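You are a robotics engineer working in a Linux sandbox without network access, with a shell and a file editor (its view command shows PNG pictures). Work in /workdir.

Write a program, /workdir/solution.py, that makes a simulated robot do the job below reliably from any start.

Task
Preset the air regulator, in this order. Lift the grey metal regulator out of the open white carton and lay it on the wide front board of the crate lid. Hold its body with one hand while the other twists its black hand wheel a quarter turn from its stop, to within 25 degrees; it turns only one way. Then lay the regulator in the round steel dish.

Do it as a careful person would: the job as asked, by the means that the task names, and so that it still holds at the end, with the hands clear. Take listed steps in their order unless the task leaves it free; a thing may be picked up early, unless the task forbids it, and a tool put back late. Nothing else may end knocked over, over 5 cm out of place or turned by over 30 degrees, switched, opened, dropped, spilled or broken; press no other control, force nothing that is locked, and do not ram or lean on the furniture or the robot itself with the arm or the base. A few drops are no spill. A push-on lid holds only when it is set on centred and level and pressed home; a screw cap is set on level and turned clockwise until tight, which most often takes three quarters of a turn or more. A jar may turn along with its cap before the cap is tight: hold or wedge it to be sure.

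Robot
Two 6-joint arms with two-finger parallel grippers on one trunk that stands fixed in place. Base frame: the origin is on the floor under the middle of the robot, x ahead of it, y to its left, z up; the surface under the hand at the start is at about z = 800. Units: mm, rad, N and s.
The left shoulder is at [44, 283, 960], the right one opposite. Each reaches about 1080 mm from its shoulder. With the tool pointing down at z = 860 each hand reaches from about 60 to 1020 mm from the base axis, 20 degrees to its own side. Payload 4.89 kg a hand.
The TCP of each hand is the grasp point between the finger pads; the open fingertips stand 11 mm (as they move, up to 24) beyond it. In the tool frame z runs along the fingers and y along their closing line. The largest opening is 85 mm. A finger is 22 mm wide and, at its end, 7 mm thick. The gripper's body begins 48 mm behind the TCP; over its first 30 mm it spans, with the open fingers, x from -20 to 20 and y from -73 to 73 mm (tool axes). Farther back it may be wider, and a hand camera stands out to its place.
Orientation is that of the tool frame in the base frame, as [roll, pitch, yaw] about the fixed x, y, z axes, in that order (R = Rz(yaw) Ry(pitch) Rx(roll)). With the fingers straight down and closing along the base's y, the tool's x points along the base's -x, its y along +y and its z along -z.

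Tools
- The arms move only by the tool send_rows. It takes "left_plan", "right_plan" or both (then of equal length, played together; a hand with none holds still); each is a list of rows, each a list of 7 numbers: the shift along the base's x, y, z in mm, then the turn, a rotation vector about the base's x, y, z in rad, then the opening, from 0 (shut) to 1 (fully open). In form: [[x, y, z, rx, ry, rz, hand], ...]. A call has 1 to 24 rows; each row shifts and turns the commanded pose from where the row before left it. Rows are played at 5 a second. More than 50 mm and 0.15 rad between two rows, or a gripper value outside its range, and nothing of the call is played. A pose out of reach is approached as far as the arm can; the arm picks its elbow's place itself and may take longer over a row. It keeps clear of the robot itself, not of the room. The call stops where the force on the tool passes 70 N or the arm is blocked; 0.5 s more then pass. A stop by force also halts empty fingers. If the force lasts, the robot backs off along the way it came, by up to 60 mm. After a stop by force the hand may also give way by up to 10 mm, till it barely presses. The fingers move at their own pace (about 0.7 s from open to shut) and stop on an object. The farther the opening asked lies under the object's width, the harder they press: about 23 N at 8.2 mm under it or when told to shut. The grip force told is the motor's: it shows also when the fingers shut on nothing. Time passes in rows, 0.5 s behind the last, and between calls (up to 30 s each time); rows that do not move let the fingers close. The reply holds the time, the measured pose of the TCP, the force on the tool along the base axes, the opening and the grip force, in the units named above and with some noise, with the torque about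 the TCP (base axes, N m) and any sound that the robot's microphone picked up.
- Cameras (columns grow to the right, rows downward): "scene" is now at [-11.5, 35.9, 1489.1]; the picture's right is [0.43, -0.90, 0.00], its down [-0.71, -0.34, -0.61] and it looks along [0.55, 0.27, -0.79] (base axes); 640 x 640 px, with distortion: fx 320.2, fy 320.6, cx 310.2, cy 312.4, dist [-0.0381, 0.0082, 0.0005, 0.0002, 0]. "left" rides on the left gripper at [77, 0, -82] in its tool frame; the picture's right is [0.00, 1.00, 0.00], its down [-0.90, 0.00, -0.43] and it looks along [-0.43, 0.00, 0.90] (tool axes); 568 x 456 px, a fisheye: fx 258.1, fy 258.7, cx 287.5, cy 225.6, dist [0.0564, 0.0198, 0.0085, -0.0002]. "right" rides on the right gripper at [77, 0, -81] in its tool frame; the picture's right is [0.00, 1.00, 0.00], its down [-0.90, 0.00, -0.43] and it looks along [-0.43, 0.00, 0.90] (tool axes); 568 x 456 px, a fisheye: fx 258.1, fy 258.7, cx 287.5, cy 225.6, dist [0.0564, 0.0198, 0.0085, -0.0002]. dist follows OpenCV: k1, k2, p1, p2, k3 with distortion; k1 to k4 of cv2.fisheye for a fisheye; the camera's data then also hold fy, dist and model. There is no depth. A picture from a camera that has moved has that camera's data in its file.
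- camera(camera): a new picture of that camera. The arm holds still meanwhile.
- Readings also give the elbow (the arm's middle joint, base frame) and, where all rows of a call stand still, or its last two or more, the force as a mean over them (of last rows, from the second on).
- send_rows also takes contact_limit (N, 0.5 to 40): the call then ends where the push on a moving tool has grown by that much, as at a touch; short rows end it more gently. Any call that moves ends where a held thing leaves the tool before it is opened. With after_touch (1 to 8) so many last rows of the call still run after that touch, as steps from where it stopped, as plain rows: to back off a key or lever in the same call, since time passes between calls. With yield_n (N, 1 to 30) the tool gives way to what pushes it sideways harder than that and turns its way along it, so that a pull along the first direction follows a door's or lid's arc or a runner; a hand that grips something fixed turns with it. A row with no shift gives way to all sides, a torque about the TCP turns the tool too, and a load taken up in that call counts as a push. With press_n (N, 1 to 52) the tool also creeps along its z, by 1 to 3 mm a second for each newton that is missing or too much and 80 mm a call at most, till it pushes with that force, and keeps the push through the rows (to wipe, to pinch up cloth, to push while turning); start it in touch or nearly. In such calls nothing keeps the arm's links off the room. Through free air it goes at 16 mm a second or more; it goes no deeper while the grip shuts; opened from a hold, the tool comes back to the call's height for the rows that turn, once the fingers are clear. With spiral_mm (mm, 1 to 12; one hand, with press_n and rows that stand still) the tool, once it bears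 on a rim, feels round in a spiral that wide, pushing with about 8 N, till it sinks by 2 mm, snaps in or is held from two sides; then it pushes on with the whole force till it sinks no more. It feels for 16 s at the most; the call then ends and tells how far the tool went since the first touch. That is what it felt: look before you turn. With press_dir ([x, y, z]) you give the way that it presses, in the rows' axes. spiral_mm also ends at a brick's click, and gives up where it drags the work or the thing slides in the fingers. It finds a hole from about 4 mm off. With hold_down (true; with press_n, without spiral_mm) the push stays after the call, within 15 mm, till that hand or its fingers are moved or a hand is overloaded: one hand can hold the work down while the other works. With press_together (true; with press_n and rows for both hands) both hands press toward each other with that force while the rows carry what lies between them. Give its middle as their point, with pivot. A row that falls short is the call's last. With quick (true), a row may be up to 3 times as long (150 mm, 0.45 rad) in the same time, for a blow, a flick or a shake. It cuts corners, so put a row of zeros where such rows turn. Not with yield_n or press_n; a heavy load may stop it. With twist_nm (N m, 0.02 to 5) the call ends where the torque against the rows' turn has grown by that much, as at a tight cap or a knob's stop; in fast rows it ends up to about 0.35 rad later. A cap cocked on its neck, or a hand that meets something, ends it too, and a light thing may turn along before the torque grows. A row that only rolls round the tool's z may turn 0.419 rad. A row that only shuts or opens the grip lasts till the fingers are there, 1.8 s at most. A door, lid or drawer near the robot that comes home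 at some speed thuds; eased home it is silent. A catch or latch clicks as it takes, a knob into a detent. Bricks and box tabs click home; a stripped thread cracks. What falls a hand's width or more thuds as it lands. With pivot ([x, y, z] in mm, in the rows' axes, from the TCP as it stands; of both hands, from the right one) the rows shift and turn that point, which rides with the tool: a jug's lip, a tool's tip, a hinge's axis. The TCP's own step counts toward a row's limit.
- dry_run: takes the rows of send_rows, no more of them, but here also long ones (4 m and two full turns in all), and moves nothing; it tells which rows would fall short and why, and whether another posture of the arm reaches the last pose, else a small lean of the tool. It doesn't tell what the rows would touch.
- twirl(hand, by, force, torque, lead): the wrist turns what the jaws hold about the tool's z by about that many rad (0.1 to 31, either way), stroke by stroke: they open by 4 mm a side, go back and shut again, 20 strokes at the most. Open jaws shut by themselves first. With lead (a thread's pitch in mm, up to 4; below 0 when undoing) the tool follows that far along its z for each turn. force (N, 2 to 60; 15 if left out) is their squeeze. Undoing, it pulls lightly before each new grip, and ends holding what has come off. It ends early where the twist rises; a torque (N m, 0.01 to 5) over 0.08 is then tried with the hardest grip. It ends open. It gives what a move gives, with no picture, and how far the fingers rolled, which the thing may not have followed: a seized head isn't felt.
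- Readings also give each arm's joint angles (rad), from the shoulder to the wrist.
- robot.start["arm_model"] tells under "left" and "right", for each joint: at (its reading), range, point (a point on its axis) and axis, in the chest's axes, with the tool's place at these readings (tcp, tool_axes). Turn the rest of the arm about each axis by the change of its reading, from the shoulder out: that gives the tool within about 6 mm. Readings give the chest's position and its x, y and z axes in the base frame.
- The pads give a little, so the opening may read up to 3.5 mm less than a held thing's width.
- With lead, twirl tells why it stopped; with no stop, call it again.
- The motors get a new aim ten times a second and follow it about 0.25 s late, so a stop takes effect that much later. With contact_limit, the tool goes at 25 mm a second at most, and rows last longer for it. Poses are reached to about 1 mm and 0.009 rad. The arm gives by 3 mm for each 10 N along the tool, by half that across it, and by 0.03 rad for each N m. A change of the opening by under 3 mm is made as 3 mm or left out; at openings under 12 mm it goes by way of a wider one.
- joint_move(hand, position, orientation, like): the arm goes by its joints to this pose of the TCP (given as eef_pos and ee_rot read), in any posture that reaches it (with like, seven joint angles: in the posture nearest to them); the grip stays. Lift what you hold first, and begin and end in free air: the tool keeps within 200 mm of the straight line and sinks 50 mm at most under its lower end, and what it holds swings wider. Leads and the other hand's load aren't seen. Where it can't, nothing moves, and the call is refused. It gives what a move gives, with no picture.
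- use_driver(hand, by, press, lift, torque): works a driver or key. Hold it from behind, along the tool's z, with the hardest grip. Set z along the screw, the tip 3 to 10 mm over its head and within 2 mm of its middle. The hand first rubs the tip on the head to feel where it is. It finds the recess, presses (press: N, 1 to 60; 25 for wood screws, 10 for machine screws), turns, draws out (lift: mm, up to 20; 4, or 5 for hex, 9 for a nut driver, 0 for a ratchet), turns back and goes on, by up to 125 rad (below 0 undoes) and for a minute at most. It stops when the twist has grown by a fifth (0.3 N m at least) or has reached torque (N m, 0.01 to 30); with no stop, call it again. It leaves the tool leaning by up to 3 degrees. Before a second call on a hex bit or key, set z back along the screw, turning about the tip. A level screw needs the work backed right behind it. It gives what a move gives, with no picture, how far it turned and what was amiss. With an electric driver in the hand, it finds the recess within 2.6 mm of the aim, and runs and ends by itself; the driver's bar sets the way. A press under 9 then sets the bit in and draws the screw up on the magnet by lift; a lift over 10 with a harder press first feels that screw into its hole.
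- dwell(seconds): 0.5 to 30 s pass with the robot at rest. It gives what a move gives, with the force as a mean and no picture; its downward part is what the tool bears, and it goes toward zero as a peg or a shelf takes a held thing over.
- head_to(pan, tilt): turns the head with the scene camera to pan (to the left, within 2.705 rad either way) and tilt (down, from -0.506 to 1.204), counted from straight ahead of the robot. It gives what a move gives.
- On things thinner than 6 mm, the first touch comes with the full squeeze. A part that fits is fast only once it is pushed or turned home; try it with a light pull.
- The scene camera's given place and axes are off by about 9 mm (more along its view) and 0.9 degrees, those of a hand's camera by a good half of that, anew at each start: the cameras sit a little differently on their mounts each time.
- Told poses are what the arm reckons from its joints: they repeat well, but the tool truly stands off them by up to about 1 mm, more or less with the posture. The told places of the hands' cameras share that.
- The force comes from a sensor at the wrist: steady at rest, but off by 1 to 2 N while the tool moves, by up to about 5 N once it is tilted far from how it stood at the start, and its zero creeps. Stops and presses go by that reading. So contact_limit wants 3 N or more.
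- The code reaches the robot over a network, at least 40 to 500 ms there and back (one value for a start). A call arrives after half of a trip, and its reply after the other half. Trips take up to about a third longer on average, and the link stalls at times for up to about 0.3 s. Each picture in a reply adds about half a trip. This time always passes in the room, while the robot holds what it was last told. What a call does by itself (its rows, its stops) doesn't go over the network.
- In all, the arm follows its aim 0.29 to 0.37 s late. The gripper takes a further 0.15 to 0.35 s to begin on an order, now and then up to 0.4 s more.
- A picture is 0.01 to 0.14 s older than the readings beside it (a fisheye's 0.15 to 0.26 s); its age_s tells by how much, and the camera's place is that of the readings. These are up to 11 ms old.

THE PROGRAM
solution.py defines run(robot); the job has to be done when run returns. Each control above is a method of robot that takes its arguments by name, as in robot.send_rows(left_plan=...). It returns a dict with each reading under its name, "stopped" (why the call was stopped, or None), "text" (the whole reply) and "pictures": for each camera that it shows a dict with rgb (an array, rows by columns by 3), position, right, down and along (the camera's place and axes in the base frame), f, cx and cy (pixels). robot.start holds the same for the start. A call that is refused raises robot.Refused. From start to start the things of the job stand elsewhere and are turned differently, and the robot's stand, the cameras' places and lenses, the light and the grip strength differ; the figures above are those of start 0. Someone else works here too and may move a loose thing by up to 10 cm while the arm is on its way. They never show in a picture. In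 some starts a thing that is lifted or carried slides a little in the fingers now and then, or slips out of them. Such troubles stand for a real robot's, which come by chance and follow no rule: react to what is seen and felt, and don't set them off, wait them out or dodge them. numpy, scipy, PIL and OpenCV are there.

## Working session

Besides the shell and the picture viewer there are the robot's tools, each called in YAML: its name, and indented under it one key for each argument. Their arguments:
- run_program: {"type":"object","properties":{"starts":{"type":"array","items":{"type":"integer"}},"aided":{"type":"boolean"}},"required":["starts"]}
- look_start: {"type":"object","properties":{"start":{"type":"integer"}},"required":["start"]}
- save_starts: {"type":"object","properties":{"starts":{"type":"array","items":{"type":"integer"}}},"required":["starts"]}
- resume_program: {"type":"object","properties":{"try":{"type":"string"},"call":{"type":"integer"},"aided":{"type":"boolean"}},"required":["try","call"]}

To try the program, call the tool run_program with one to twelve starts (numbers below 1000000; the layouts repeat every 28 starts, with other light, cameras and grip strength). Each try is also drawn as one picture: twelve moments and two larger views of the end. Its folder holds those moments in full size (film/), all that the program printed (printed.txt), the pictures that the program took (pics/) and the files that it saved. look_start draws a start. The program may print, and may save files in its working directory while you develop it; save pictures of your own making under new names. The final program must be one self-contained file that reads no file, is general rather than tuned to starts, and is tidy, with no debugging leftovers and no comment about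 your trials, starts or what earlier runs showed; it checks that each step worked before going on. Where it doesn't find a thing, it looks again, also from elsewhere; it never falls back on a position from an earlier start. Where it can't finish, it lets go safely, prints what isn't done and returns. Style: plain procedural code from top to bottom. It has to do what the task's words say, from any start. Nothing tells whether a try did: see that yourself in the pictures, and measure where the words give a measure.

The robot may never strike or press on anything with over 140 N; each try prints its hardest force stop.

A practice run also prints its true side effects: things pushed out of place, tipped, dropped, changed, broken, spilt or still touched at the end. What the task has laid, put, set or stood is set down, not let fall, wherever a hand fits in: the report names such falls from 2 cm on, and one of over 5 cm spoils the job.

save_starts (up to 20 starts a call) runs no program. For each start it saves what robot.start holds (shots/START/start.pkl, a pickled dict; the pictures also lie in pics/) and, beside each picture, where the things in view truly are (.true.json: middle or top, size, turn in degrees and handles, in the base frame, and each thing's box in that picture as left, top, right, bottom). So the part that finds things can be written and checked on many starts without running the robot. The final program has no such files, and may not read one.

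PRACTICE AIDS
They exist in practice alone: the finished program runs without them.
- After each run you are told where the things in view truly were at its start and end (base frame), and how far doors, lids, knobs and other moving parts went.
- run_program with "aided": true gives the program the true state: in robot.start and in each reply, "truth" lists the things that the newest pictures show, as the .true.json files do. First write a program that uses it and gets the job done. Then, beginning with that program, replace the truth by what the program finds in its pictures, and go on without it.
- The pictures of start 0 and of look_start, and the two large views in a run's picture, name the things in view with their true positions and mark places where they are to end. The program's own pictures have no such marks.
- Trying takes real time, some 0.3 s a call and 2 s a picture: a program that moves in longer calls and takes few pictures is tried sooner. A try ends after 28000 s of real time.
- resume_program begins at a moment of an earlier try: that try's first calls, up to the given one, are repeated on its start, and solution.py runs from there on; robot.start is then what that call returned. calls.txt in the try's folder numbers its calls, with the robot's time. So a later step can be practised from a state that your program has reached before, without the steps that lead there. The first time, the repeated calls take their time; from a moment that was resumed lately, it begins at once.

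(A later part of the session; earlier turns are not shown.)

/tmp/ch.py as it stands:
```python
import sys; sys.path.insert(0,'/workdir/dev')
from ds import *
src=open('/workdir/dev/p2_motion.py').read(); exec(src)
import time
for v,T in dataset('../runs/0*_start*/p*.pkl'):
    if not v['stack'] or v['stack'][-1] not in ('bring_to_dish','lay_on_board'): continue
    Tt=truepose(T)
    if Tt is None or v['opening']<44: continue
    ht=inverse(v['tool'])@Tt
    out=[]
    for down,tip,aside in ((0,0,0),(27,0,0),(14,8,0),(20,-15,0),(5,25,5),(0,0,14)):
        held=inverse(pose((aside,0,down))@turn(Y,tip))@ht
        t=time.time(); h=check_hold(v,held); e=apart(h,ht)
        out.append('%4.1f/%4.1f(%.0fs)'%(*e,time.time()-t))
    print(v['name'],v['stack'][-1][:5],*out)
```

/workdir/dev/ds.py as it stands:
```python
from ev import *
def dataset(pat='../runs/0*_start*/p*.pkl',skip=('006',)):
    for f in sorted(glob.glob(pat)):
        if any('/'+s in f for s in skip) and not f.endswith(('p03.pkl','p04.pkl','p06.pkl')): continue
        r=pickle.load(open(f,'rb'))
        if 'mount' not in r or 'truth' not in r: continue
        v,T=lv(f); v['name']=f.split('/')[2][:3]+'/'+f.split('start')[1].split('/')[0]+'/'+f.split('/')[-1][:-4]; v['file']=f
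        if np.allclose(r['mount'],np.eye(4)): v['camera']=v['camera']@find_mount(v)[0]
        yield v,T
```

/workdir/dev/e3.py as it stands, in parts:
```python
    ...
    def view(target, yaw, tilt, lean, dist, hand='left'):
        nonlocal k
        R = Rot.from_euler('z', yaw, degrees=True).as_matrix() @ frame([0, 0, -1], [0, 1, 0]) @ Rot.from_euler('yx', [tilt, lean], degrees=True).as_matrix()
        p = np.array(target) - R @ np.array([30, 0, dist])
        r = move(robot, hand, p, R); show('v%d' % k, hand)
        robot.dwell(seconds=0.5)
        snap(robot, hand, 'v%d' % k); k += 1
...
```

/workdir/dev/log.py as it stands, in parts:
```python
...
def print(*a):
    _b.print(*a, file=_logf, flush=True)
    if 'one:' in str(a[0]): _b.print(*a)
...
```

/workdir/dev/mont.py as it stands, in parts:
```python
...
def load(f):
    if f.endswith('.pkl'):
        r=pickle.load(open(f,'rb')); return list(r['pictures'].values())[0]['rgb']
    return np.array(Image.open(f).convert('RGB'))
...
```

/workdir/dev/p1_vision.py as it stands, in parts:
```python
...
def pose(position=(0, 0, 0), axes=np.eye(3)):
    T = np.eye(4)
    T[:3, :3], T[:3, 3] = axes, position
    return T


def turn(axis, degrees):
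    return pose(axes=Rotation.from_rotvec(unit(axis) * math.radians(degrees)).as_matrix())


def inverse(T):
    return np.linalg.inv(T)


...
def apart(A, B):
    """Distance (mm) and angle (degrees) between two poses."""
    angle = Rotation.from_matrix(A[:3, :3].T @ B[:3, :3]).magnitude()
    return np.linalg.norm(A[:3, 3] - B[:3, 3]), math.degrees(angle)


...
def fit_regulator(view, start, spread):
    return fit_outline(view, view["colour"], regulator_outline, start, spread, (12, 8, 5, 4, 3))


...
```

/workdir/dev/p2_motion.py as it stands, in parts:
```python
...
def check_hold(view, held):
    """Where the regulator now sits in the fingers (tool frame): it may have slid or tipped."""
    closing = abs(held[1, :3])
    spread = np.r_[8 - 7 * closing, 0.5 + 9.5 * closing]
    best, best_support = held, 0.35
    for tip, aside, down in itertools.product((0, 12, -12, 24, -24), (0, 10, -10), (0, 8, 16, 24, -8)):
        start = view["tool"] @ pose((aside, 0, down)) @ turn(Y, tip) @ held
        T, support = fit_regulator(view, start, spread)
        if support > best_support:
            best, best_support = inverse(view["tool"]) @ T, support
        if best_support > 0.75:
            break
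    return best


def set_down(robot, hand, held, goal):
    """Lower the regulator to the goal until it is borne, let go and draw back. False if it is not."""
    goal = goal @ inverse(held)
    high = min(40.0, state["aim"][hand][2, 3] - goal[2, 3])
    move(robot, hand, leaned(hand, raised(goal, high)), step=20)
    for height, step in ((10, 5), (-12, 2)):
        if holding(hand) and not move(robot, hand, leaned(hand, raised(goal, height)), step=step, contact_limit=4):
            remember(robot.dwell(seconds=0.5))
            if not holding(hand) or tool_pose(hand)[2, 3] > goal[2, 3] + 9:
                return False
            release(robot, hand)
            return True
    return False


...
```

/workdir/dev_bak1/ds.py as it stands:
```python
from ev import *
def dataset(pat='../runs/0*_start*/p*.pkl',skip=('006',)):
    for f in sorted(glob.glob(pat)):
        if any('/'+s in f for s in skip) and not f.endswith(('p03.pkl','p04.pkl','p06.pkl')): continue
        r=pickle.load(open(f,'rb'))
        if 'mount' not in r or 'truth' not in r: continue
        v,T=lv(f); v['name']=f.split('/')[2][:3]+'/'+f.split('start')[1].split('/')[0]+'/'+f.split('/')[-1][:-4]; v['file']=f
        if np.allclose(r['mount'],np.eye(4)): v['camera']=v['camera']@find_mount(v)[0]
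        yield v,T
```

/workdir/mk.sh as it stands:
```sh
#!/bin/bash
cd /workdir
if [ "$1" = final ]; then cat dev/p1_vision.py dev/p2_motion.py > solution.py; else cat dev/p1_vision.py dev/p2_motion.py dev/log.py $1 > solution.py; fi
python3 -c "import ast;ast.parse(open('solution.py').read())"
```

View /workdir/view/a.png

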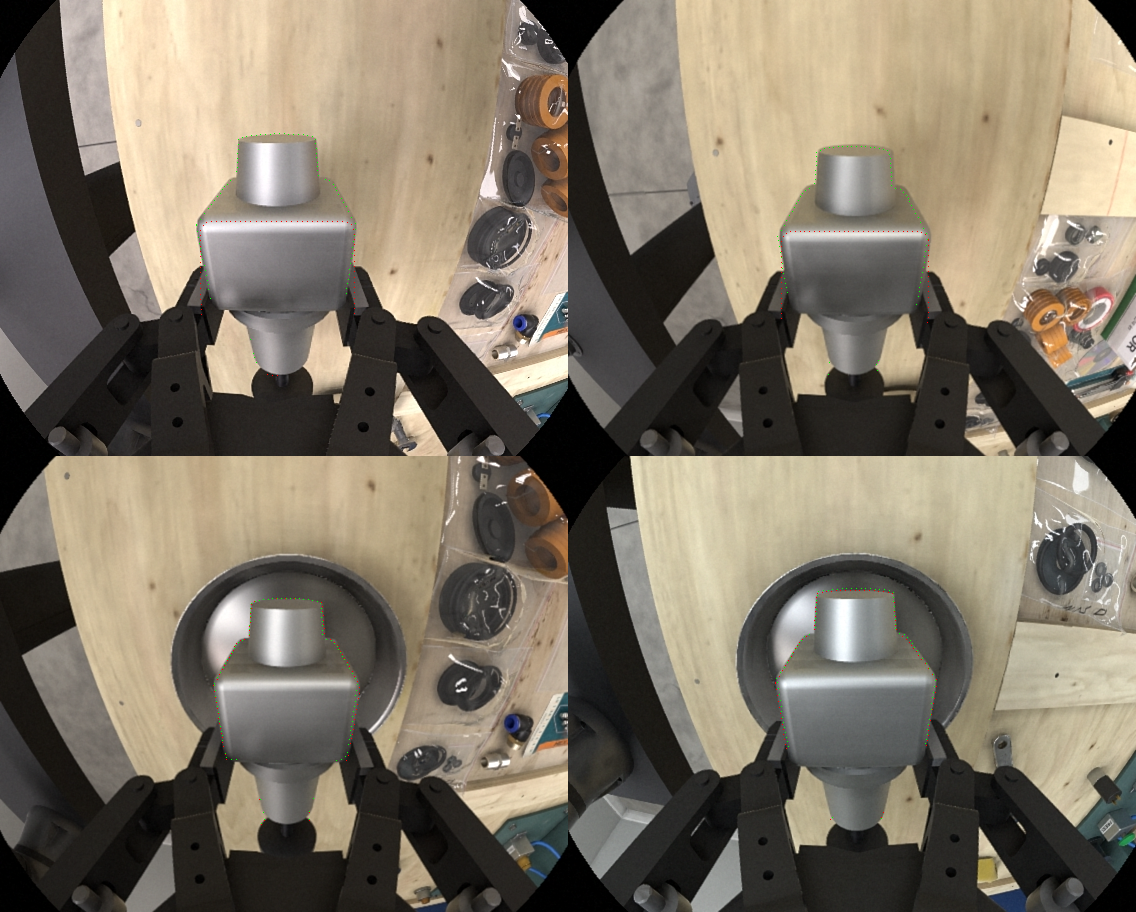

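```bash
cd /workdir; python3 - <<'E'
p='dev/p2_motion.py'; s=open(p).read()
old=s[s.index("    best, best_support = held, 0.35"):s.index("def set_down")]
new='''    best, best_score = held, 0.35
    for tip, aside, down in itertools.product((0, 12, -12, 24, -24), (0, 10, -10), (0, 8, 16, 24, -8)):
        start = view["tool"] @ pose((aside, 0, down)) @ turn(Y, tip) @ held
        T, support = fit_regulator(view, start, spread)
        score = support - (apart(T, view["tool"] @ held)[1] / 70) ** 2
        if score > best_score:
            best, best_score = inverse(view["tool"]) @ T, score
        if best_score > 0.66:
            break
    return best


'''
s=s.replace(old,new)
open(p,'w').write(s)
E
./mk.sh; cd dev; python3 /tmp/ch.py
```

```text
007/0/p05 lay_o  0.7/ 0.7(0s)  0.7/ 0.7(0s)  0.8/ 0.7(0s)  0.8/ 0.7(0s)  0.7/ 0.7(1s)  0.7/ 0.7(0s)
007/0/p09 lay_o  0.9/ 0.9(0s)  0.9/ 1.0(0s)  1.0/ 0.7(0s)  0.9/ 1.0(1s)  0.9/ 0.7(5s)  1.0/ 0.7(0s)
008/11/p05 lay_o  0.9/ 1.9(0s)  0.9/ 1.9(0s)  0.9/ 1.9(0s)  0.9/ 1.9(3s)  1.0/ 1.9(5s)  0.9/ 1.9(0s)
008/3/p05 lay_o  0.8/ 1.0(0s)  0.8/ 0.9(0s)  0.8/ 1.1(0s)  0.8/ 1.0(0s)  0.8/ 0.9(0s)  0.8/ 1.0(0s)
008/4/p09 lay_o  0.6/ 1.1(0s)  0.8/ 0.7(0s)  0.8/ 0.7(0s)  0.6/ 1.2(0s)  0.6/ 1.1(6s)  0.6/ 1.1(0s)
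010/13/p05 lay_o  1.7/ 1.0(0s)  3.0/ 1.3(0s)  1.7/ 1.0(0s)  1.7/ 1.1(0s)  1.8/ 1.0(1s)  1.7/ 1.0(0s)
010/13/p11 lay_o  2.0/ 0.9(0s)  2.1/ 0.9(0s)  2.0/ 1.0(0s)  1.9/ 1.1(3s)  3.0/ 1.2(6s)  2.1/ 0.9(1s)
010/13/p17 bring  1.3/ 0.9(0s)  2.0/ 0.8(0s)  1.4/ 0.8(0s)  1.1/ 1.5(0s)  2.7/ 2.0(6s)  1.1/ 1.2(0s)
010/4/p07 lay_o  1.4/ 0.7(0s)  1.5/ 0.6(0s)  1.5/ 0.6(0s)  1.4/ 0.7(0s)  1.5/ 0.8(1s)  1.4/ 0.6(0s)
010/4/p13 bring  0.9/ 0.8(0s)  0.9/ 0.8(0s)  0.9/ 0.7(0s)  0.9/ 0.7(3s)  2.3/ 2.0(6s)  0.9/ 0.8(0s)
010/7/p08 lay_o  1.4/ 1.0(0s)  1.5/ 0.9(0s)  1.5/ 0.8(0s)  1.4/ 1.0(3s)  2.7/ 1.5(6s)  1.5/ 0.9(0s)
010/7/p17 lay_o  1.5/ 1.0(0s)  1.5/ 0.9(0s)  1.6/ 1.0(0s)  1.5/ 1.0(3s)  3.1/ 2.7(6s)  1.5/ 1.1(0s)
010/7/p23 bring  1.5/ 0.8(0s)  1.5/ 0.8(0s)  1.5/ 0.8(0s)  1.5/ 0.8(3s)  0.4/ 1.7(6s)  1.5/ 0.8(1s)
010/8/p05 lay_o  1.3/ 0.6(0s)  1.3/ 0.6(0s)  1.3/ 0.6(0s)  1.3/ 0.7(0s)  1.2/ 0.7(0s)  1.2/ 0.7(0s)
010/8/p14 bring  1.7/ 0.8(0s)  1.7/ 0.8(0s)  1.7/ 0.9(0s)  1.7/ 0.8(0s)  1.7/ 0.8(2s)  1.8/ 0.9(0s)
010/8/p15 bring  1.0/ 0.9(0s)  1.0/ 0.9(0s)  1.0/ 0.9(0s)  1.0/ 0.9(0s)  1.0/ 1.0(2s)  1.0/ 1.0(0s)
010/8/p16 bring  1.2/ 0.6(0s)  1.4/ 0.3(0s)  1.1/ 0.6(0s)  1.2/ 0.6(0s)  1.1/ 0.6(1s)  1.1/ 0.6(0s)
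```

```bash
cd /workdir; python3 - <<'E'
import glob,json
for d in sorted(glob.glob('shots/*'),key=lambda s:int(s.split('/')[1])):
    out=None
    for f in glob.glob(d+'/**/*.true.json',recursive=True):
        J=json.load(open(f)); J=J if isinstance(J,list) else J.get('things',J)
        for t in J:
            if 'wheel' in t['name']: out={k:v for k,v in t.items() if k not in('box','name')}
    print(d,str(out)[:200])
E
```

```text
shots/0 {'centre': [854.0, 46.0, 828.0], 'handles': [[854.0, 45.0, 828.0]], 'moves': 'turns', 'axis': [-0.03, 1.0, 0.0], 'pivot': [854.0, 49.0, 828.0], 'now': -0.0, 'shut_open': [0.0, 2160.0]}
shots/1 {'centre': [904.0, 96.0, 828.0], 'handles': [[904.0, 95.0, 828.0]], 'moves': 'turns', 'axis': [-0.03, 1.0, 0.0], 'pivot': [904.0, 99.0, 828.0], 'now': -0.0, 'shut_open': [0.0, 2160.0]}
shots/2 {'centre': [904.0, 96.0, 828.0], 'handles': [[904.0, 95.0, 828.0]], 'moves': 'turns', 'axis': [-0.03, 1.0, 0.0], 'pivot': [904.0, 99.0, 828.0], 'now': -0.0, 'shut_open': [0.0, 2160.0]}
shots/3 {'centre': [954.0, 96.0, 828.0], 'handles': [[954.0, 95.0, 828.0]], 'moves': 'turns', 'axis': [-0.03, 1.0, 0.0], 'pivot': [954.0, 99.0, 828.0], 'now': -0.0, 'shut_open': [0.0, 2160.0]}
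shots/4 {'centre': [854.0, 146.0, 828.0], 'handles': [[854.0, 145.0, 828.0]], 'moves': 'turns', 'axis': [-0.03, 1.0, 0.0], 'pivot': [854.0, 149.0, 828.0], 'now': -0.0, 'shut_open': [0.0, 2160.0]}
shots/5 None
shots/6 {'centre': [904.0, 146.0, 828.0], 'handles': [[904.0, 145.0, 828.0]], 'moves': 'turns', 'axis': [-0.03, 1.0, 0.0], 'pivot': [904.0, 149.0, 828.0], 'now': -0.0, 'shut_open': [0.0, 2160.0]}
shots/7 {'centre': [954.0, 96.0, 828.0], 'handles': [[954.0, 95.0, 828.0]], 'moves': 'turns', 'axis': [-0.03, 1.0, 0.0], 'pivot': [954.0, 99.0, 828.0], 'now': -0.0, 'shut_open': [0.0, 2160.0]}
shots/8 {'centre': [904.0, 46.0, 828.0], 'handles': [[904.0, 45.0, 828.0]], 'moves': 'turns', 'axis': [-0.03, 1.0, 0.0], 'pivot': [904.0, 49.0, 828.0], 'now': -0.0, 'shut_open': [0.0, 2160.0]}
shots/9 {'centre': [904.0, 96.0, 828.0], 'handles': [[904.0, 95.0, 828.0]], 'moves': 'turns', 'axis': [-0.03, 1.0, 0.0], 'pivot': [904.0, 99.0, 828.0], 'now': -0.0, 'shut_open': [0.0, 2160.0]}
shots/10 {'centre': [854.0, 146.0, 828.0], 'handles': [[854.0, 145.0, 828.0]], 'moves': 'turns', 'axis': [-0.03, 1.0, 0.0], 'pivot': [854.0, 149.0, 828.0], 'now': -0.0, 'shut_open': [0.0, 2160.0]}
shots/11 {'centre': [954.0, 46.0, 828.0], 'handles': [[954.0, 45.0, 828.0]], 'moves': 'turns', 'axis': [-0.03, 1.0, 0.0], 'pivot': [954.0, 49.0, 828.0], 'now': -0.0, 'shut_open': [0.0, 2160.0]}
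shots/12 {'centre': [854.0, 46.0, 828.0], 'handles': [[854.0, 45.0, 828.0]], 'moves': 'turns', 'axis': [-0.03, 1.0, 0.0], 'pivot': [854.0, 49.0, 828.0], 'now': -0.0, 'shut_open': [0.0, 2160.0]}
shots/13 {'centre': [854.0, 46.0, 828.0], 'handles': [[854.0, 45.0, 828.0]], 'moves': 'turns', 'axis': [-0.03, 1.0, 0.0], 'pivot': [854.0, 49.0, 828.0], 'now': -0.0, 'shut_open': [0.0, 2160.0]}
shots/14 {'centre': [904.0, 146.0, 828.0], 'handles': [[904.0, 145.0, 828.0]], 'moves': 'turns', 'axis': [-0.03, 1.0, 0.0], 'pivot': [904.0, 149.0, 828.0], 'now': -0.0, 'shut_open': [0.0, 2160.0]}
shots/15 {'centre': [854.0, 96.0, 828.0], 'handles': [[854.0, 95.0, 828.0]], 'moves': 'turns', 'axis': [-0.03, 1.0, 0.0], 'pivot': [854.0, 99.0, 828.0], 'now': -0.0, 'shut_open': [0.0, 2160.0]}
shots/16 {'centre': [904.0, 96.0, 828.0], 'handles': [[904.0, 95.0, 828.0]], 'moves': 'turns', 'axis': [-0.03, 1.0, 0.0], 'pivot': [904.0, 99.0, 828.0], 'now': -0.0, 'shut_open': [0.0, 2160.0]}
shots/17 None
shots/18 {'centre': [904.0, 96.0, 828.0], 'handles': [[904.0, 95.0, 828.0]], 'moves': 'turns', 'axis': [-0.03, 1.0, 0.0], 'pivot': [904.0, 99.0, 828.0], 'now': -0.0, 'shut_open': [0.0, 2160.0]}
shots/19 {'centre': [904.0, 147.0, 828.0], 'handles': [[904.0, 145.0, 828.0]], 'moves': 'turns', 'axis': [-0.03, 1.0, 0.0], 'pivot': [904.0, 149.0, 828.0], 'now': -0.0, 'shut_open': [0.0, 2160.0]}
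```

run_program:
  starts: [8,1,2,5,6,12,16,17]
  aided: true

```text
start 8: the program ran to its end; ended at 191 s after 107 calls; force stops 0; side effects: none; picture: runs/011_start8/film.png
truly, at the start (base frame, mm): air regulator middle [901.0, 141.0, 828.0], turned -88.0 degrees; front lid board top [465.0, -30.0, 817.0], turned -90.0 degrees; regulator hand wheel middle [904.0, 46.0, 828.0], turned to -0.0 degrees (shut 0.0, open 2160.0); parts dish top [391.0, -449.0, 831.0], turned -172.0 degrees; 53 mm O-ring middle [666.0, -217.0, 804.0], turned -90.0 degrees; flat flange gasket middle [666.0, -215.0, 801.0], turned -90.0 degrees; 45 mm O-ring middle [674.0, -204.0, 808.0], turned -90.0 degrees; 9 x 16 x 3.5 mm stem seal middle [672.0, -209.0, 803.0], turned -90.0 degrees; chevron seal set middle [672.0, 108.0, 814.0], turned -90.0 degrees; o-ring bag middle [694.0, -215.0, 804.0]; thermal switch middle [655.0, 77.0, 804.0], turned -88.0 degrees; 8 x 20 x 6 mm valve seat middle [655.0, 162.0, 804.0], turned -90.0 degrees; steel parts dish middle [391.0, -449.0, 838.0], turned -172.0 degrees; 14 mm O-ring middle [714.0, -230.0, 802.0], turned -90.0 degrees; chevron seal set middle [698.0, 69.0, 821.0], turned 122.0 degrees; small o-ring bag middle [720.0, -215.0, 802.0]
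truly, at the end (base frame, mm): air regulator middle [393.0, -451.0, 859.0], turned -90.0 degrees; front lid board top [465.0, -30.0, 817.0], turned -90.0 degrees; regulator hand wheel middle [392.0, -546.0, 864.0], turned to 88.3 degrees (shut 0.0, open 2160.0); parts dish top [391.0, -449.0, 831.0], turned -172.0 degrees; regulator adjusting screw middle [392.0, -526.0, 863.0], slid to 0.3 (shut 0.0, open 8.0); steel parts dish middle [391.0, -449.0, 838.0], turned -172.0 degrees; 32 mm O-ring middle [690.0, 420.0, 802.0], turned -90.0 degrees; 32 mm O-ring middle [725.0, 395.0, 802.0], turned -90.0 degrees; open poly bag middle [732.0, 408.0, 801.0]; check card middle [705.0, 565.0, 800.0], turned -94.0 degrees; grey wiper ring middle [685.0, 202.0, 805.0], turned -90.0 degrees; 8 x 20 x 6 mm valve seat middle [655.0, 162.0, 804.0], turned -90.0 degrees; grey guide bush middle [710.0, 202.0, 808.0], turned -55.0 degrees; small bush bag middle [708.0, 203.0, 803.0]; adjustable spanner middle [690.0, -490.0, 808.0], turned -65.0 degrees; rubber valve cup middle [685.0, 162.0, 806.0], turned -90.0 degrees
truly, parts that move: regulator hand wheel turns from 0 (shut) to 2160 (open) degrees: -0 at the start, -0 to 88.4 on the way, 88.3 at the end; carton lid turns from 0 (shut) to 150 (open) degrees: 150 at the start, 150 to 150 on the way, 150 at the end; regulator adjusting screw slides from 0 (shut) to 8 (open) mm: -0 at the start, -0 to 0.3 on the way, 0.3 at the end
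Done: the regulator is preset and lies in the dish.

start 1: the program ran to its end; ended at 148 s after 82 calls; force stops 0; side effects: none; picture: runs/011_start1/film.png
truly, at the start (base frame, mm): air regulator middle [901.0, 191.0, 828.0], turned -88.0 degrees; front lid board top [465.0, 20.0, 817.0], turned -90.0 degrees; regulator hand wheel middle [904.0, 96.0, 828.0], turned to -0.0 degrees (shut 0.0, open 2160.0); parts dish top [486.0, -214.0, 831.0], turned 58.0 degrees; steel parts dish middle [486.0, -214.0, 838.0], turned 58.0 degrees; 8 x 20 x 6 mm valve seat middle [655.0, 212.0, 804.0], turned -90.0 degrees; chevron seal set middle [672.0, 158.0, 814.0], turned -90.0 degrees; grey wiper ring middle [685.0, 252.0, 805.0], turned -90.0 degrees; rubber valve cup middle [685.0, 212.0, 806.0], turned -90.0 degrees; small cup bag middle [696.0, 213.0, 804.0]; thermal switch middle [655.0, 127.0, 804.0], turned -88.0 degrees; grey guide bush middle [710.0, 252.0, 808.0], turned -55.0 degrees; small bush bag middle [708.0, 253.0, 803.0]; valve parts bag middle [713.0, 231.0, 805.0]; 53 mm O-ring middle [666.0, -167.0, 804.0], turned -90.0 degrees; 45 mm O-ring middle [674.0, -154.0, 808.0], turned -90.0 degrees
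truly, at the end (base frame, mm): air regulator middle [487.0, -217.0, 859.0], turned -90.0 degrees; front lid board top [465.0, 20.0, 817.0], turned -90.0 degrees; regulator hand wheel middle [487.0, -312.0, 864.0], turned to 87.8 degrees (shut 0.0, open 2160.0); parts dish top [486.0, -214.0, 831.0], turned 58.0 degrees; regulator adjusting screw middle [487.0, -293.0, 863.0], slid to 0.3 (shut 0.0, open 8.0); steel parts dish middle [486.0, -214.0, 838.0], turned 58.0 degrees; 53 mm O-ring middle [666.0, -167.0, 804.0], turned -90.0 degrees; 45 mm O-ring middle [674.0, -154.0, 808.0], turned -90.0 degrees; flat flange gasket middle [666.0, -165.0, 801.0], turned -90.0 degrees; 9 x 16 x 3.5 mm stem seal middle [672.0, -159.0, 803.0], turned -90.0 degrees; o-ring bag middle [695.0, -165.0, 804.0]; 32 mm O-ring middle [690.0, 470.0, 802.0], turned -90.0 degrees; 28 x 50 x 5 mm rod seal middle [678.0, -53.0, 804.0], turned -90.0 degrees; 14 mm O-ring middle [714.0, -180.0, 802.0], turned -90.0 degrees; 14 mm O-ring middle [714.0, -165.0, 802.0], turned -90.0 degrees; small o-ring bag middle [720.0, -165.0, 802.0]
truly, parts that move: regulator hand wheel turns from 0 (shut) to 2160 (open) degrees: -0 at the start, -0 to 87.8 on the way, 87.8 at the end; carton lid turns from 0 (shut) to 150 (open) degrees: 150 at the start, 150 to 150 on the way, 150 at the end; regulator adjusting screw slides from 0 (shut) to 8 (open) mm: -0 at the start, -0 to 0.3 on the way, 0.3 at the end
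Done: the regulator is preset and lies in the dish.

start 2: the program ran to its end; ended at 224 s after 122 calls; force stops 0; side effects: none; picture: runs/011_start2/film.png
truly, at the start (base frame, mm): air regulator middle [901.0, 191.0, 828.0], turned -88.0 degrees; front lid board top [465.0, 20.0, 817.0], turned -90.0 degrees; regulator hand wheel middle [904.0, 96.0, 828.0], turned to -0.0 degrees (shut 0.0, open 2160.0); parts dish top [518.0, -262.0, 831.0], turned -106.0 degrees; grey wiper ring middle [685.0, 252.0, 805.0], turned -90.0 degrees; 8 x 20 x 6 mm valve seat middle [655.0, 212.0, 804.0], turned -90.0 degrees; grey guide bush middle [710.0, 252.0, 808.0], turned -55.0 degrees; small bush bag middle [708.0, 253.0, 803.0]; rubber valve cup middle [685.0, 212.0, 806.0], turned -90.0 degrees; small cup bag middle [696.0, 213.0, 804.0]; valve parts bag middle [713.0, 231.0, 805.0]; steel parts dish middle [518.0, -262.0, 838.0], turned -106.0 degrees; chevron seal set middle [672.0, 158.0, 814.0], turned -90.0 degrees; 45 mm O-ring middle [674.0, -154.0, 808.0], turned -90.0 degrees; 53 mm O-ring middle [666.0, -167.0, 804.0], turned -90.0 degrees; 9 x 16 x 3.5 mm stem seal middle [672.0, -159.0, 803.0], turned -90.0 degrees
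truly, at the end (base frame, mm): air regulator middle [518.0, -266.0, 859.0], turned -90.0 degrees; front lid board top [465.0, 20.0, 817.0], turned -90.0 degrees; regulator hand wheel middle [518.0, -360.0, 865.0], turned to 88.3 degrees (shut 0.0, open 2160.0); parts dish top [518.0, -262.0, 831.0], turned -106.0 degrees; regulator adjusting screw middle [518.0, -341.0, 863.0], slid to 0.3 (shut 0.0, open 8.0); steel parts dish middle [518.0, -262.0, 838.0], turned -106.0 degrees; 53 mm O-ring middle [666.0, -167.0, 804.0], turned -90.0 degrees; flat flange gasket middle [666.0, -165.0, 801.0], turned -90.0 degrees; 45 mm O-ring middle [674.0, -154.0, 808.0], turned -90.0 degrees; 9 x 16 x 3.5 mm stem seal middle [672.0, -159.0, 803.0], turned -90.0 degrees; o-ring bag middle [695.0, -165.0, 804.0]; 14 mm O-ring middle [714.0, -180.0, 802.0], turned -90.0 degrees; 14 mm O-ring middle [714.0, -165.0, 802.0], turned -90.0 degrees; small o-ring bag middle [720.0, -165.0, 802.0]; 14 mm O-ring middle [727.0, -173.0, 803.0], turned -90.0 degrees; 32 mm O-ring middle [690.0, 470.0, 802.0], turned -90.0 degrees
truly, parts that move: regulator hand wheel turns from 0 (shut) to 2160 (open) degrees: -0 at the start, -0 to 88.4 on the way, 88.3 at the end; carton lid turns from 0 (shut) to 150 (open) degrees: 150 at the start, 150 to 150 on the way, 150 at the end; regulator adjusting screw slides from 0 (shut) to 8 (open) mm: -0 at the start, -0 to 0.3 on the way, 0.3 at the end
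Done: the regulator is preset and lies in the dish.

start 5: the program ran to its end; ended at 132 s after 80 calls; force stops 0; side effects: none; picture: runs/011_start5/film.png
truly, at the start (base frame, mm): air regulator middle [851.0, 191.0, 828.0], turned -88.0 degrees; front lid board top [415.0, 20.0, 817.0], turned -90.0 degrees; parts dish top [377.0, -73.0, 831.0], turned 97.0 degrees; 45 mm O-ring middle [624.0, -154.0, 808.0], turned -90.0 degrees; 53 mm O-ring middle [616.0, -167.0, 804.0], turned -90.0 degrees; 9 x 16 x 3.5 mm stem seal middle [622.0, -159.0, 803.0], turned -90.0 degrees; flat flange gasket middle [616.0, -165.0, 801.0], turned -90.0 degrees; o-ring bag middle [645.0, -165.0, 804.0]; grey wiper ring middle [635.0, 252.0, 805.0], turned -90.0 degrees; 8 x 20 x 6 mm valve seat middle [605.0, 212.0, 804.0], turned -90.0 degrees; grey guide bush middle [660.0, 252.0, 808.0], turned -55.0 degrees; rubber valve cup middle [635.0, 212.0, 806.0], turned -90.0 degrees; 14 mm O-ring middle [664.0, -180.0, 802.0], turned -90.0 degrees; small bush bag middle [658.0, 253.0, 803.0]; 14 mm O-ring middle [664.0, -165.0, 802.0], turned -90.0 degrees; small cup bag middle [646.0, 213.0, 804.0]
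truly, at the end (base frame, mm): air regulator middle [376.0, -77.0, 859.0], turned -90.0 degrees; front lid board top [415.0, 20.0, 817.0], turned -90.0 degrees; regulator hand wheel middle [376.0, -172.0, 865.0], turned to 88.3 degrees (shut 0.0, open 2160.0); regulator adjusting screw middle [376.0, -153.0, 863.0], slid to 0.3 (shut 0.0, open 8.0); steel parts dish middle [377.0, -73.0, 838.0], turned 97.0 degrees; adjustable spanner middle [640.0, -440.0, 808.0], turned -65.0 degrees; 53 mm O-ring middle [616.0, -167.0, 804.0], turned -90.0 degrees; 45 mm O-ring middle [624.0, -154.0, 808.0], turned -90.0 degrees; flat flange gasket middle [616.0, -165.0, 801.0], turned -90.0 degrees; 9 x 16 x 3.5 mm stem seal middle [622.0, -159.0, 803.0], turned -90.0 degrees; 28 x 50 x 5 mm rod seal middle [628.0, -53.0, 804.0], turned -90.0 degrees; grey rubber washer middle [634.0, -55.0, 801.0], turned -90.0 degrees; 43 x 59 x 6.5 mm piston seal middle [615.0, 26.0, 812.0], turned -90.0 degrees; 46 mm O-ring middle [649.0, -51.0, 815.0], turned -91.0 degrees; 28 x 50 x 7 mm rod seal middle [646.0, -57.0, 810.0], turned -90.0 degrees; 64 mm O-ring middle [621.0, 27.0, 817.0], turned -90.0 degrees
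truly, parts that move: regulator hand wheel turns from 0 (shut) to 2160 (open) degrees: -0 at the start, -0 to 88.4 on the way, 88.3 at the end; carton lid turns from 0 (shut) to 150 (open) degrees: 150 at the start, 150 to 150 on the way, 150 at the end; regulator adjusting screw slides from 0 (shut) to 8 (open) mm: -0 at the start, -0 to 0.3 on the way, 0.3 at the end
Done: the regulator is preset and lies in the dish.

start 6: the program ran to its end; ended at 167 s after 96 calls; force stops 0; side effects: none; picture: runs/011_start6/film.png
truly, at the start (base frame, mm): air regulator middle [901.0, 241.0, 828.0], turned -88.0 degrees; front lid board top [465.0, 70.0, 817.0], turned -90.0 degrees; regulator hand wheel middle [904.0, 146.0, 828.0], turned to -0.0 degrees (shut 0.0, open 2160.0); parts dish top [501.0, -301.0, 831.0], turned 161.0 degrees; 8 x 20 x 6 mm valve seat middle [655.0, 262.0, 804.0], turned -90.0 degrees; grey wiper ring middle [685.0, 302.0, 805.0], turned -90.0 degrees; rubber valve cup middle [685.0, 262.0, 806.0], turned -90.0 degrees; grey guide bush middle [710.0, 302.0, 808.0], turned -55.0 degrees; 53 mm O-ring middle [666.0, -117.0, 804.0], turned -90.0 degrees; chevron seal set middle [672.0, 208.0, 814.0], turned -90.0 degrees; small cup bag middle [696.0, 263.0, 804.0]; 45 mm O-ring middle [674.0, -104.0, 808.0], turned -90.0 degrees; small bush bag middle [708.0, 303.0, 803.0]; o-ring bag middle [695.0, -115.0, 804.0]; 14 mm O-ring middle [714.0, -130.0, 802.0], turned -90.0 degrees; valve parts bag middle [713.0, 281.0, 805.0]
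truly, at the end (base frame, mm): air regulator middle [501.0, -307.0, 859.0], turned -90.0 degrees; front lid board top [465.0, 70.0, 817.0], turned -90.0 degrees; regulator hand wheel middle [501.0, -402.0, 865.0], turned to 89.3 degrees (shut 0.0, open 2160.0); parts dish top [501.0, -301.0, 831.0], turned 161.0 degrees; steel parts dish middle [501.0, -301.0, 838.0], turned 161.0 degrees; regulator adjusting screw middle [501.0, -382.0, 864.0], slid to 0.3 (shut 0.0, open 8.0); 53 mm O-ring middle [666.0, -117.0, 804.0], turned -90.0 degrees; flat flange gasket middle [666.0, -115.0, 801.0], turned -90.0 degrees; 9 x 16 x 3.5 mm stem seal middle [672.0, -109.0, 803.0], turned -90.0 degrees; 45 mm O-ring middle [674.0, -104.0, 808.0], turned -90.0 degrees; 8 x 20 x 6 mm valve seat middle [655.0, 262.0, 804.0], turned -90.0 degrees; grey wiper ring middle [685.0, 302.0, 805.0], turned -90.0 degrees; adjustable spanner middle [690.0, -390.0, 808.0], turned -65.0 degrees; o-ring bag middle [695.0, -115.0, 804.0]; 32 mm O-ring middle [690.0, 520.0, 802.0], turned -90.0 degrees; 14 mm O-ring middle [714.0, -130.0, 802.0], turned -90.0 degrees
truly, parts that move: regulator hand wheel turns from 0 (shut) to 2160 (open) degrees: -0 at the start, -0 to 89.4 on the way, 89.3 at the end; carton lid turns from 0 (shut) to 150 (open) degrees: 150 at the start, 150 to 150 on the way, 150 at the end; regulator adjusting screw slides from 0 (shut) to 8 (open) mm: -0 at the start, -0 to 0.3 on the way, 0.3 at the end
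Done: the regulator is preset and lies in the dish.

start 12: the program ran to its end; ended at 197 s after 101 calls; force stops 0; side effects: none; picture: runs/011_start12/film.png
truly, at the start (base frame, mm): air regulator middle [851.0, 141.0, 828.0], turned -88.0 degrees; front lid board top [415.0, -30.0, 817.0], turned -90.0 degrees; regulator hand wheel middle [854.0, 46.0, 828.0], turned to -0.0 degrees (shut 0.0, open 2160.0); parts dish top [355.0, -452.0, 831.0], turned -57.0 degrees; adjustable spanner middle [640.0, -490.0, 808.0], turned -65.0 degrees; chevron seal set middle [622.0, 108.0, 814.0], turned -90.0 degrees; chevron seal set middle [648.0, 69.0, 821.0], turned 122.0 degrees; dark red port plug middle [622.0, 108.0, 806.0], turned -90.0 degrees; thermal switch middle [605.0, 77.0, 804.0], turned -88.0 degrees; 8 x 20 x 6 mm valve seat middle [605.0, 162.0, 804.0], turned -90.0 degrees; chevron seal set middle [668.0, 108.0, 814.0], turned -90.0 degrees; pressure switch middle [820.0, -500.0, 830.0], turned -90.0 degrees; oval rubber gasket cap middle [623.0, 37.0, 805.0], turned -56.0 degrees; rubber valve cup middle [635.0, 162.0, 806.0], turned -90.0 degrees; chevron seal set middle [678.0, 32.0, 822.0], turned 135.0 degrees; big parts bag middle [682.0, 73.0, 811.0]
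truly, at the end (base frame, mm): air regulator middle [355.0, -459.0, 861.0], turned -90.0 degrees; front lid board top [415.0, -30.0, 817.0], turned -90.0 degrees; regulator hand wheel middle [354.0, -553.0, 864.0], turned to 90.3 degrees (shut 0.0, open 2160.0); parts dish top [355.0, -452.0, 831.0], turned -57.0 degrees; steel parts dish middle [355.0, -452.0, 838.0], turned -57.0 degrees; regulator adjusting screw middle [354.0, -534.0, 863.0], slid to 0.3 (shut 0.0, open 8.0); 32 mm O-ring middle [675.0, 395.0, 802.0], turned -90.0 degrees; open poly bag middle [682.0, 408.0, 801.0]; check card middle [655.0, 565.0, 800.0], turned -94.0 degrees; grey wiper ring middle [635.0, 202.0, 805.0], turned -90.0 degrees; grey guide bush middle [660.0, 202.0, 808.0], turned -55.0 degrees; small bush bag middle [658.0, 203.0, 803.0]; 8 x 20 x 6 mm valve seat middle [605.0, 162.0, 804.0], turned -90.0 degrees; rubber valve cup middle [635.0, 162.0, 806.0], turned -90.0 degrees; valve parts bag middle [663.0, 181.0, 805.0]; adjustable spanner middle [640.0, -490.0, 808.0], turned -65.0 degrees
truly, parts that move: regulator hand wheel turns from 0 (shut) to 2160 (open) degrees: -0 at the start, -0 to 90.5 on the way, 90.3 at the end; carton lid turns from 0 (shut) to 150 (open) degrees: 150 at the start, 150 to 150 on the way, 150 at the end; regulator adjusting screw slides from 0 (shut) to 8 (open) mm: -0 at the start, -0 to 0.3 on the way, 0.3 at the end
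Done: the regulator is preset and lies in the dish.

start 16: the program ran to its end; ended at 139 s after 80 calls; force stops 0; side effects: none; picture: runs/011_start16/film.png
truly, at the start (base frame, mm): air regulator middle [901.0, 191.0, 828.0], turned -88.0 degrees; front lid board top [465.0, 20.0, 817.0], turned -90.0 degrees; regulator hand wheel middle [904.0, 96.0, 828.0], turned to -0.0 degrees (shut 0.0, open 2160.0); parts dish top [472.0, -97.0, 831.0], turned -48.0 degrees; steel parts dish middle [472.0, -97.0, 838.0], turned -48.0 degrees; 53 mm O-ring middle [666.0, -167.0, 804.0], turned -90.0 degrees; 45 mm O-ring middle [674.0, -154.0, 808.0], turned -90.0 degrees; flat flange gasket middle [666.0, -165.0, 801.0], turned -90.0 degrees; 9 x 16 x 3.5 mm stem seal middle [672.0, -159.0, 803.0], turned -90.0 degrees; o-ring bag middle [695.0, -165.0, 804.0]; chevron seal set middle [672.0, 158.0, 814.0], turned -90.0 degrees; 8 x 20 x 6 mm valve seat middle [655.0, 212.0, 804.0], turned -90.0 degrees; small o-ring bag middle [720.0, -165.0, 802.0]; thermal switch middle [655.0, 127.0, 804.0], turned -88.0 degrees; rubber valve cup middle [685.0, 212.0, 806.0], turned -90.0 degrees; chevron seal set middle [698.0, 119.0, 821.0], turned 122.0 degrees
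truly, at the end (base frame, mm): air regulator middle [472.0, -102.0, 859.0], turned -90.0 degrees; front lid board top [465.0, 20.0, 817.0], turned -90.0 degrees; regulator hand wheel middle [472.0, -196.0, 865.0], turned to 88.0 degrees (shut 0.0, open 2160.0); parts dish top [472.0, -97.0, 831.0], turned -48.0 degrees; regulator adjusting screw middle [472.0, -177.0, 863.0], slid to 0.3 (shut 0.0, open 8.0); steel parts dish middle [472.0, -97.0, 838.0], turned -48.0 degrees; 53 mm O-ring middle [666.0, -167.0, 804.0], turned -90.0 degrees; 45 mm O-ring middle [674.0, -154.0, 808.0], turned -90.0 degrees; flat flange gasket middle [666.0, -165.0, 801.0], turned -90.0 degrees; 9 x 16 x 3.5 mm stem seal middle [672.0, -159.0, 803.0], turned -90.0 degrees; 28 x 50 x 5 mm rod seal middle [678.0, -53.0, 804.0], turned -90.0 degrees; adjustable spanner middle [690.0, -440.0, 808.0], turned -65.0 degrees; o-ring bag middle [695.0, -165.0, 804.0]; grey rubber washer middle [684.0, -55.0, 801.0], turned -90.0 degrees; 46 mm O-ring middle [699.0, -51.0, 815.0], turned -91.0 degrees; 28 x 50 x 7 mm rod seal middle [696.0, -57.0, 810.0], turned -90.0 degrees
truly, parts that move: regulator hand wheel turns from 0 (shut) to 2160 (open) degrees: -0 at the start, -0 to 88.3 on the way, 88 at the end; carton lid turns from 0 (shut) to 150 (open) degrees: 150 at the start, 150 to 150 on the way, 150 at the end; regulator adjusting screw slides from 0 (shut) to 8 (open) mm: -0 at the start, -0 to 0.3 on the way, 0.3 at the end
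Done: the regulator is preset and lies in the dish.

start 17: the program ran to its end; ended at 208 s after 126 calls; force stops 0; side effects: none; picture: runs/011_start17/film.png
truly, at the start (base frame, mm): air regulator middle [951.0, 191.0, 828.0], turned -88.0 degrees; front lid board top [515.0, 20.0, 817.0], turned -90.0 degrees; parts dish top [494.0, -392.0, 831.0], turned 174.0 degrees; steel parts dish middle [494.0, -392.0, 838.0], turned 174.0 degrees; 53 mm O-ring middle [716.0, -167.0, 804.0], turned -90.0 degrees; 45 mm O-ring middle [724.0, -154.0, 808.0], turned -90.0 degrees; flat flange gasket middle [716.0, -165.0, 801.0], turned -90.0 degrees; 9 x 16 x 3.5 mm stem seal middle [722.0, -159.0, 803.0], turned -90.0 degrees; o-ring bag middle [745.0, -165.0, 804.0]; small o-ring bag middle [770.0, -165.0, 802.0]; 28 x 50 x 5 mm rod seal middle [728.0, -53.0, 804.0], turned -90.0 degrees; 28 x 50 x 7 mm rod seal middle [746.0, -57.0, 810.0], turned -90.0 degrees; 46 mm O-ring middle [749.0, -51.0, 815.0], turned -91.0 degrees; grey rubber washer middle [734.0, -56.0, 801.0], turned -90.0 degrees; rod seal bag middle [746.0, -63.0, 805.0]; parts scale tare button middle [717.0, 735.0, 819.0], slid to -0.0 (shut 0.0, open 2.0)
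truly, at the end (base frame, mm): air regulator middle [496.0, -398.0, 859.0], turned -90.0 degrees; front lid board top [515.0, 20.0, 817.0], turned -90.0 degrees; regulator hand wheel middle [496.0, -492.0, 865.0], turned to 88.7 degrees (shut 0.0, open 2160.0); parts dish top [494.0, -392.0, 831.0], turned 174.0 degrees; regulator adjusting screw middle [496.0, -473.0, 864.0], slid to 0.3 (shut 0.0, open 8.0); steel parts dish middle [494.0, -392.0, 838.0], turned 174.0 degrees; adjustable spanner middle [740.0, -440.0, 808.0], turned -65.0 degrees; 32 mm O-ring middle [740.0, 470.0, 802.0], turned -90.0 degrees; 53 mm O-ring middle [716.0, -167.0, 804.0], turned -90.0 degrees; flat flange gasket middle [716.0, -165.0, 801.0], turned -90.0 degrees; 45 mm O-ring middle [724.0, -154.0, 808.0], turned -90.0 degrees; 32 mm O-ring middle [775.0, 445.0, 802.0], turned -90.0 degrees; grey wiper ring middle [735.0, 252.0, 805.0], turned -90.0 degrees; 8 x 20 x 6 mm valve seat middle [705.0, 212.0, 804.0], turned -90.0 degrees; open poly bag middle [782.0, 458.0, 801.0]; o-ring bag middle [745.0, -165.0, 804.0]
truly, parts that move: parts scale tare button slides from 0 (shut) to 2 (open) mm: -0 at the start, -0 to -0 on the way, -0 at the end; carton lid turns from 0 (shut) to 150 (open) degrees: 150 at the start, 150 to 150 on the way, 150 at the end; regulator hand wheel turns from 0 (shut) to 2160 (open) degrees: -0 at the start, -0 to 88.7 on the way, 88.7 at the end; regulator adjusting screw slides from 0 (shut) to 8 (open) mm: -0 at the start, -0 to 0.3 on the way, 0.3 at the end
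Done: the regulator is preset and lies in the dish.
```

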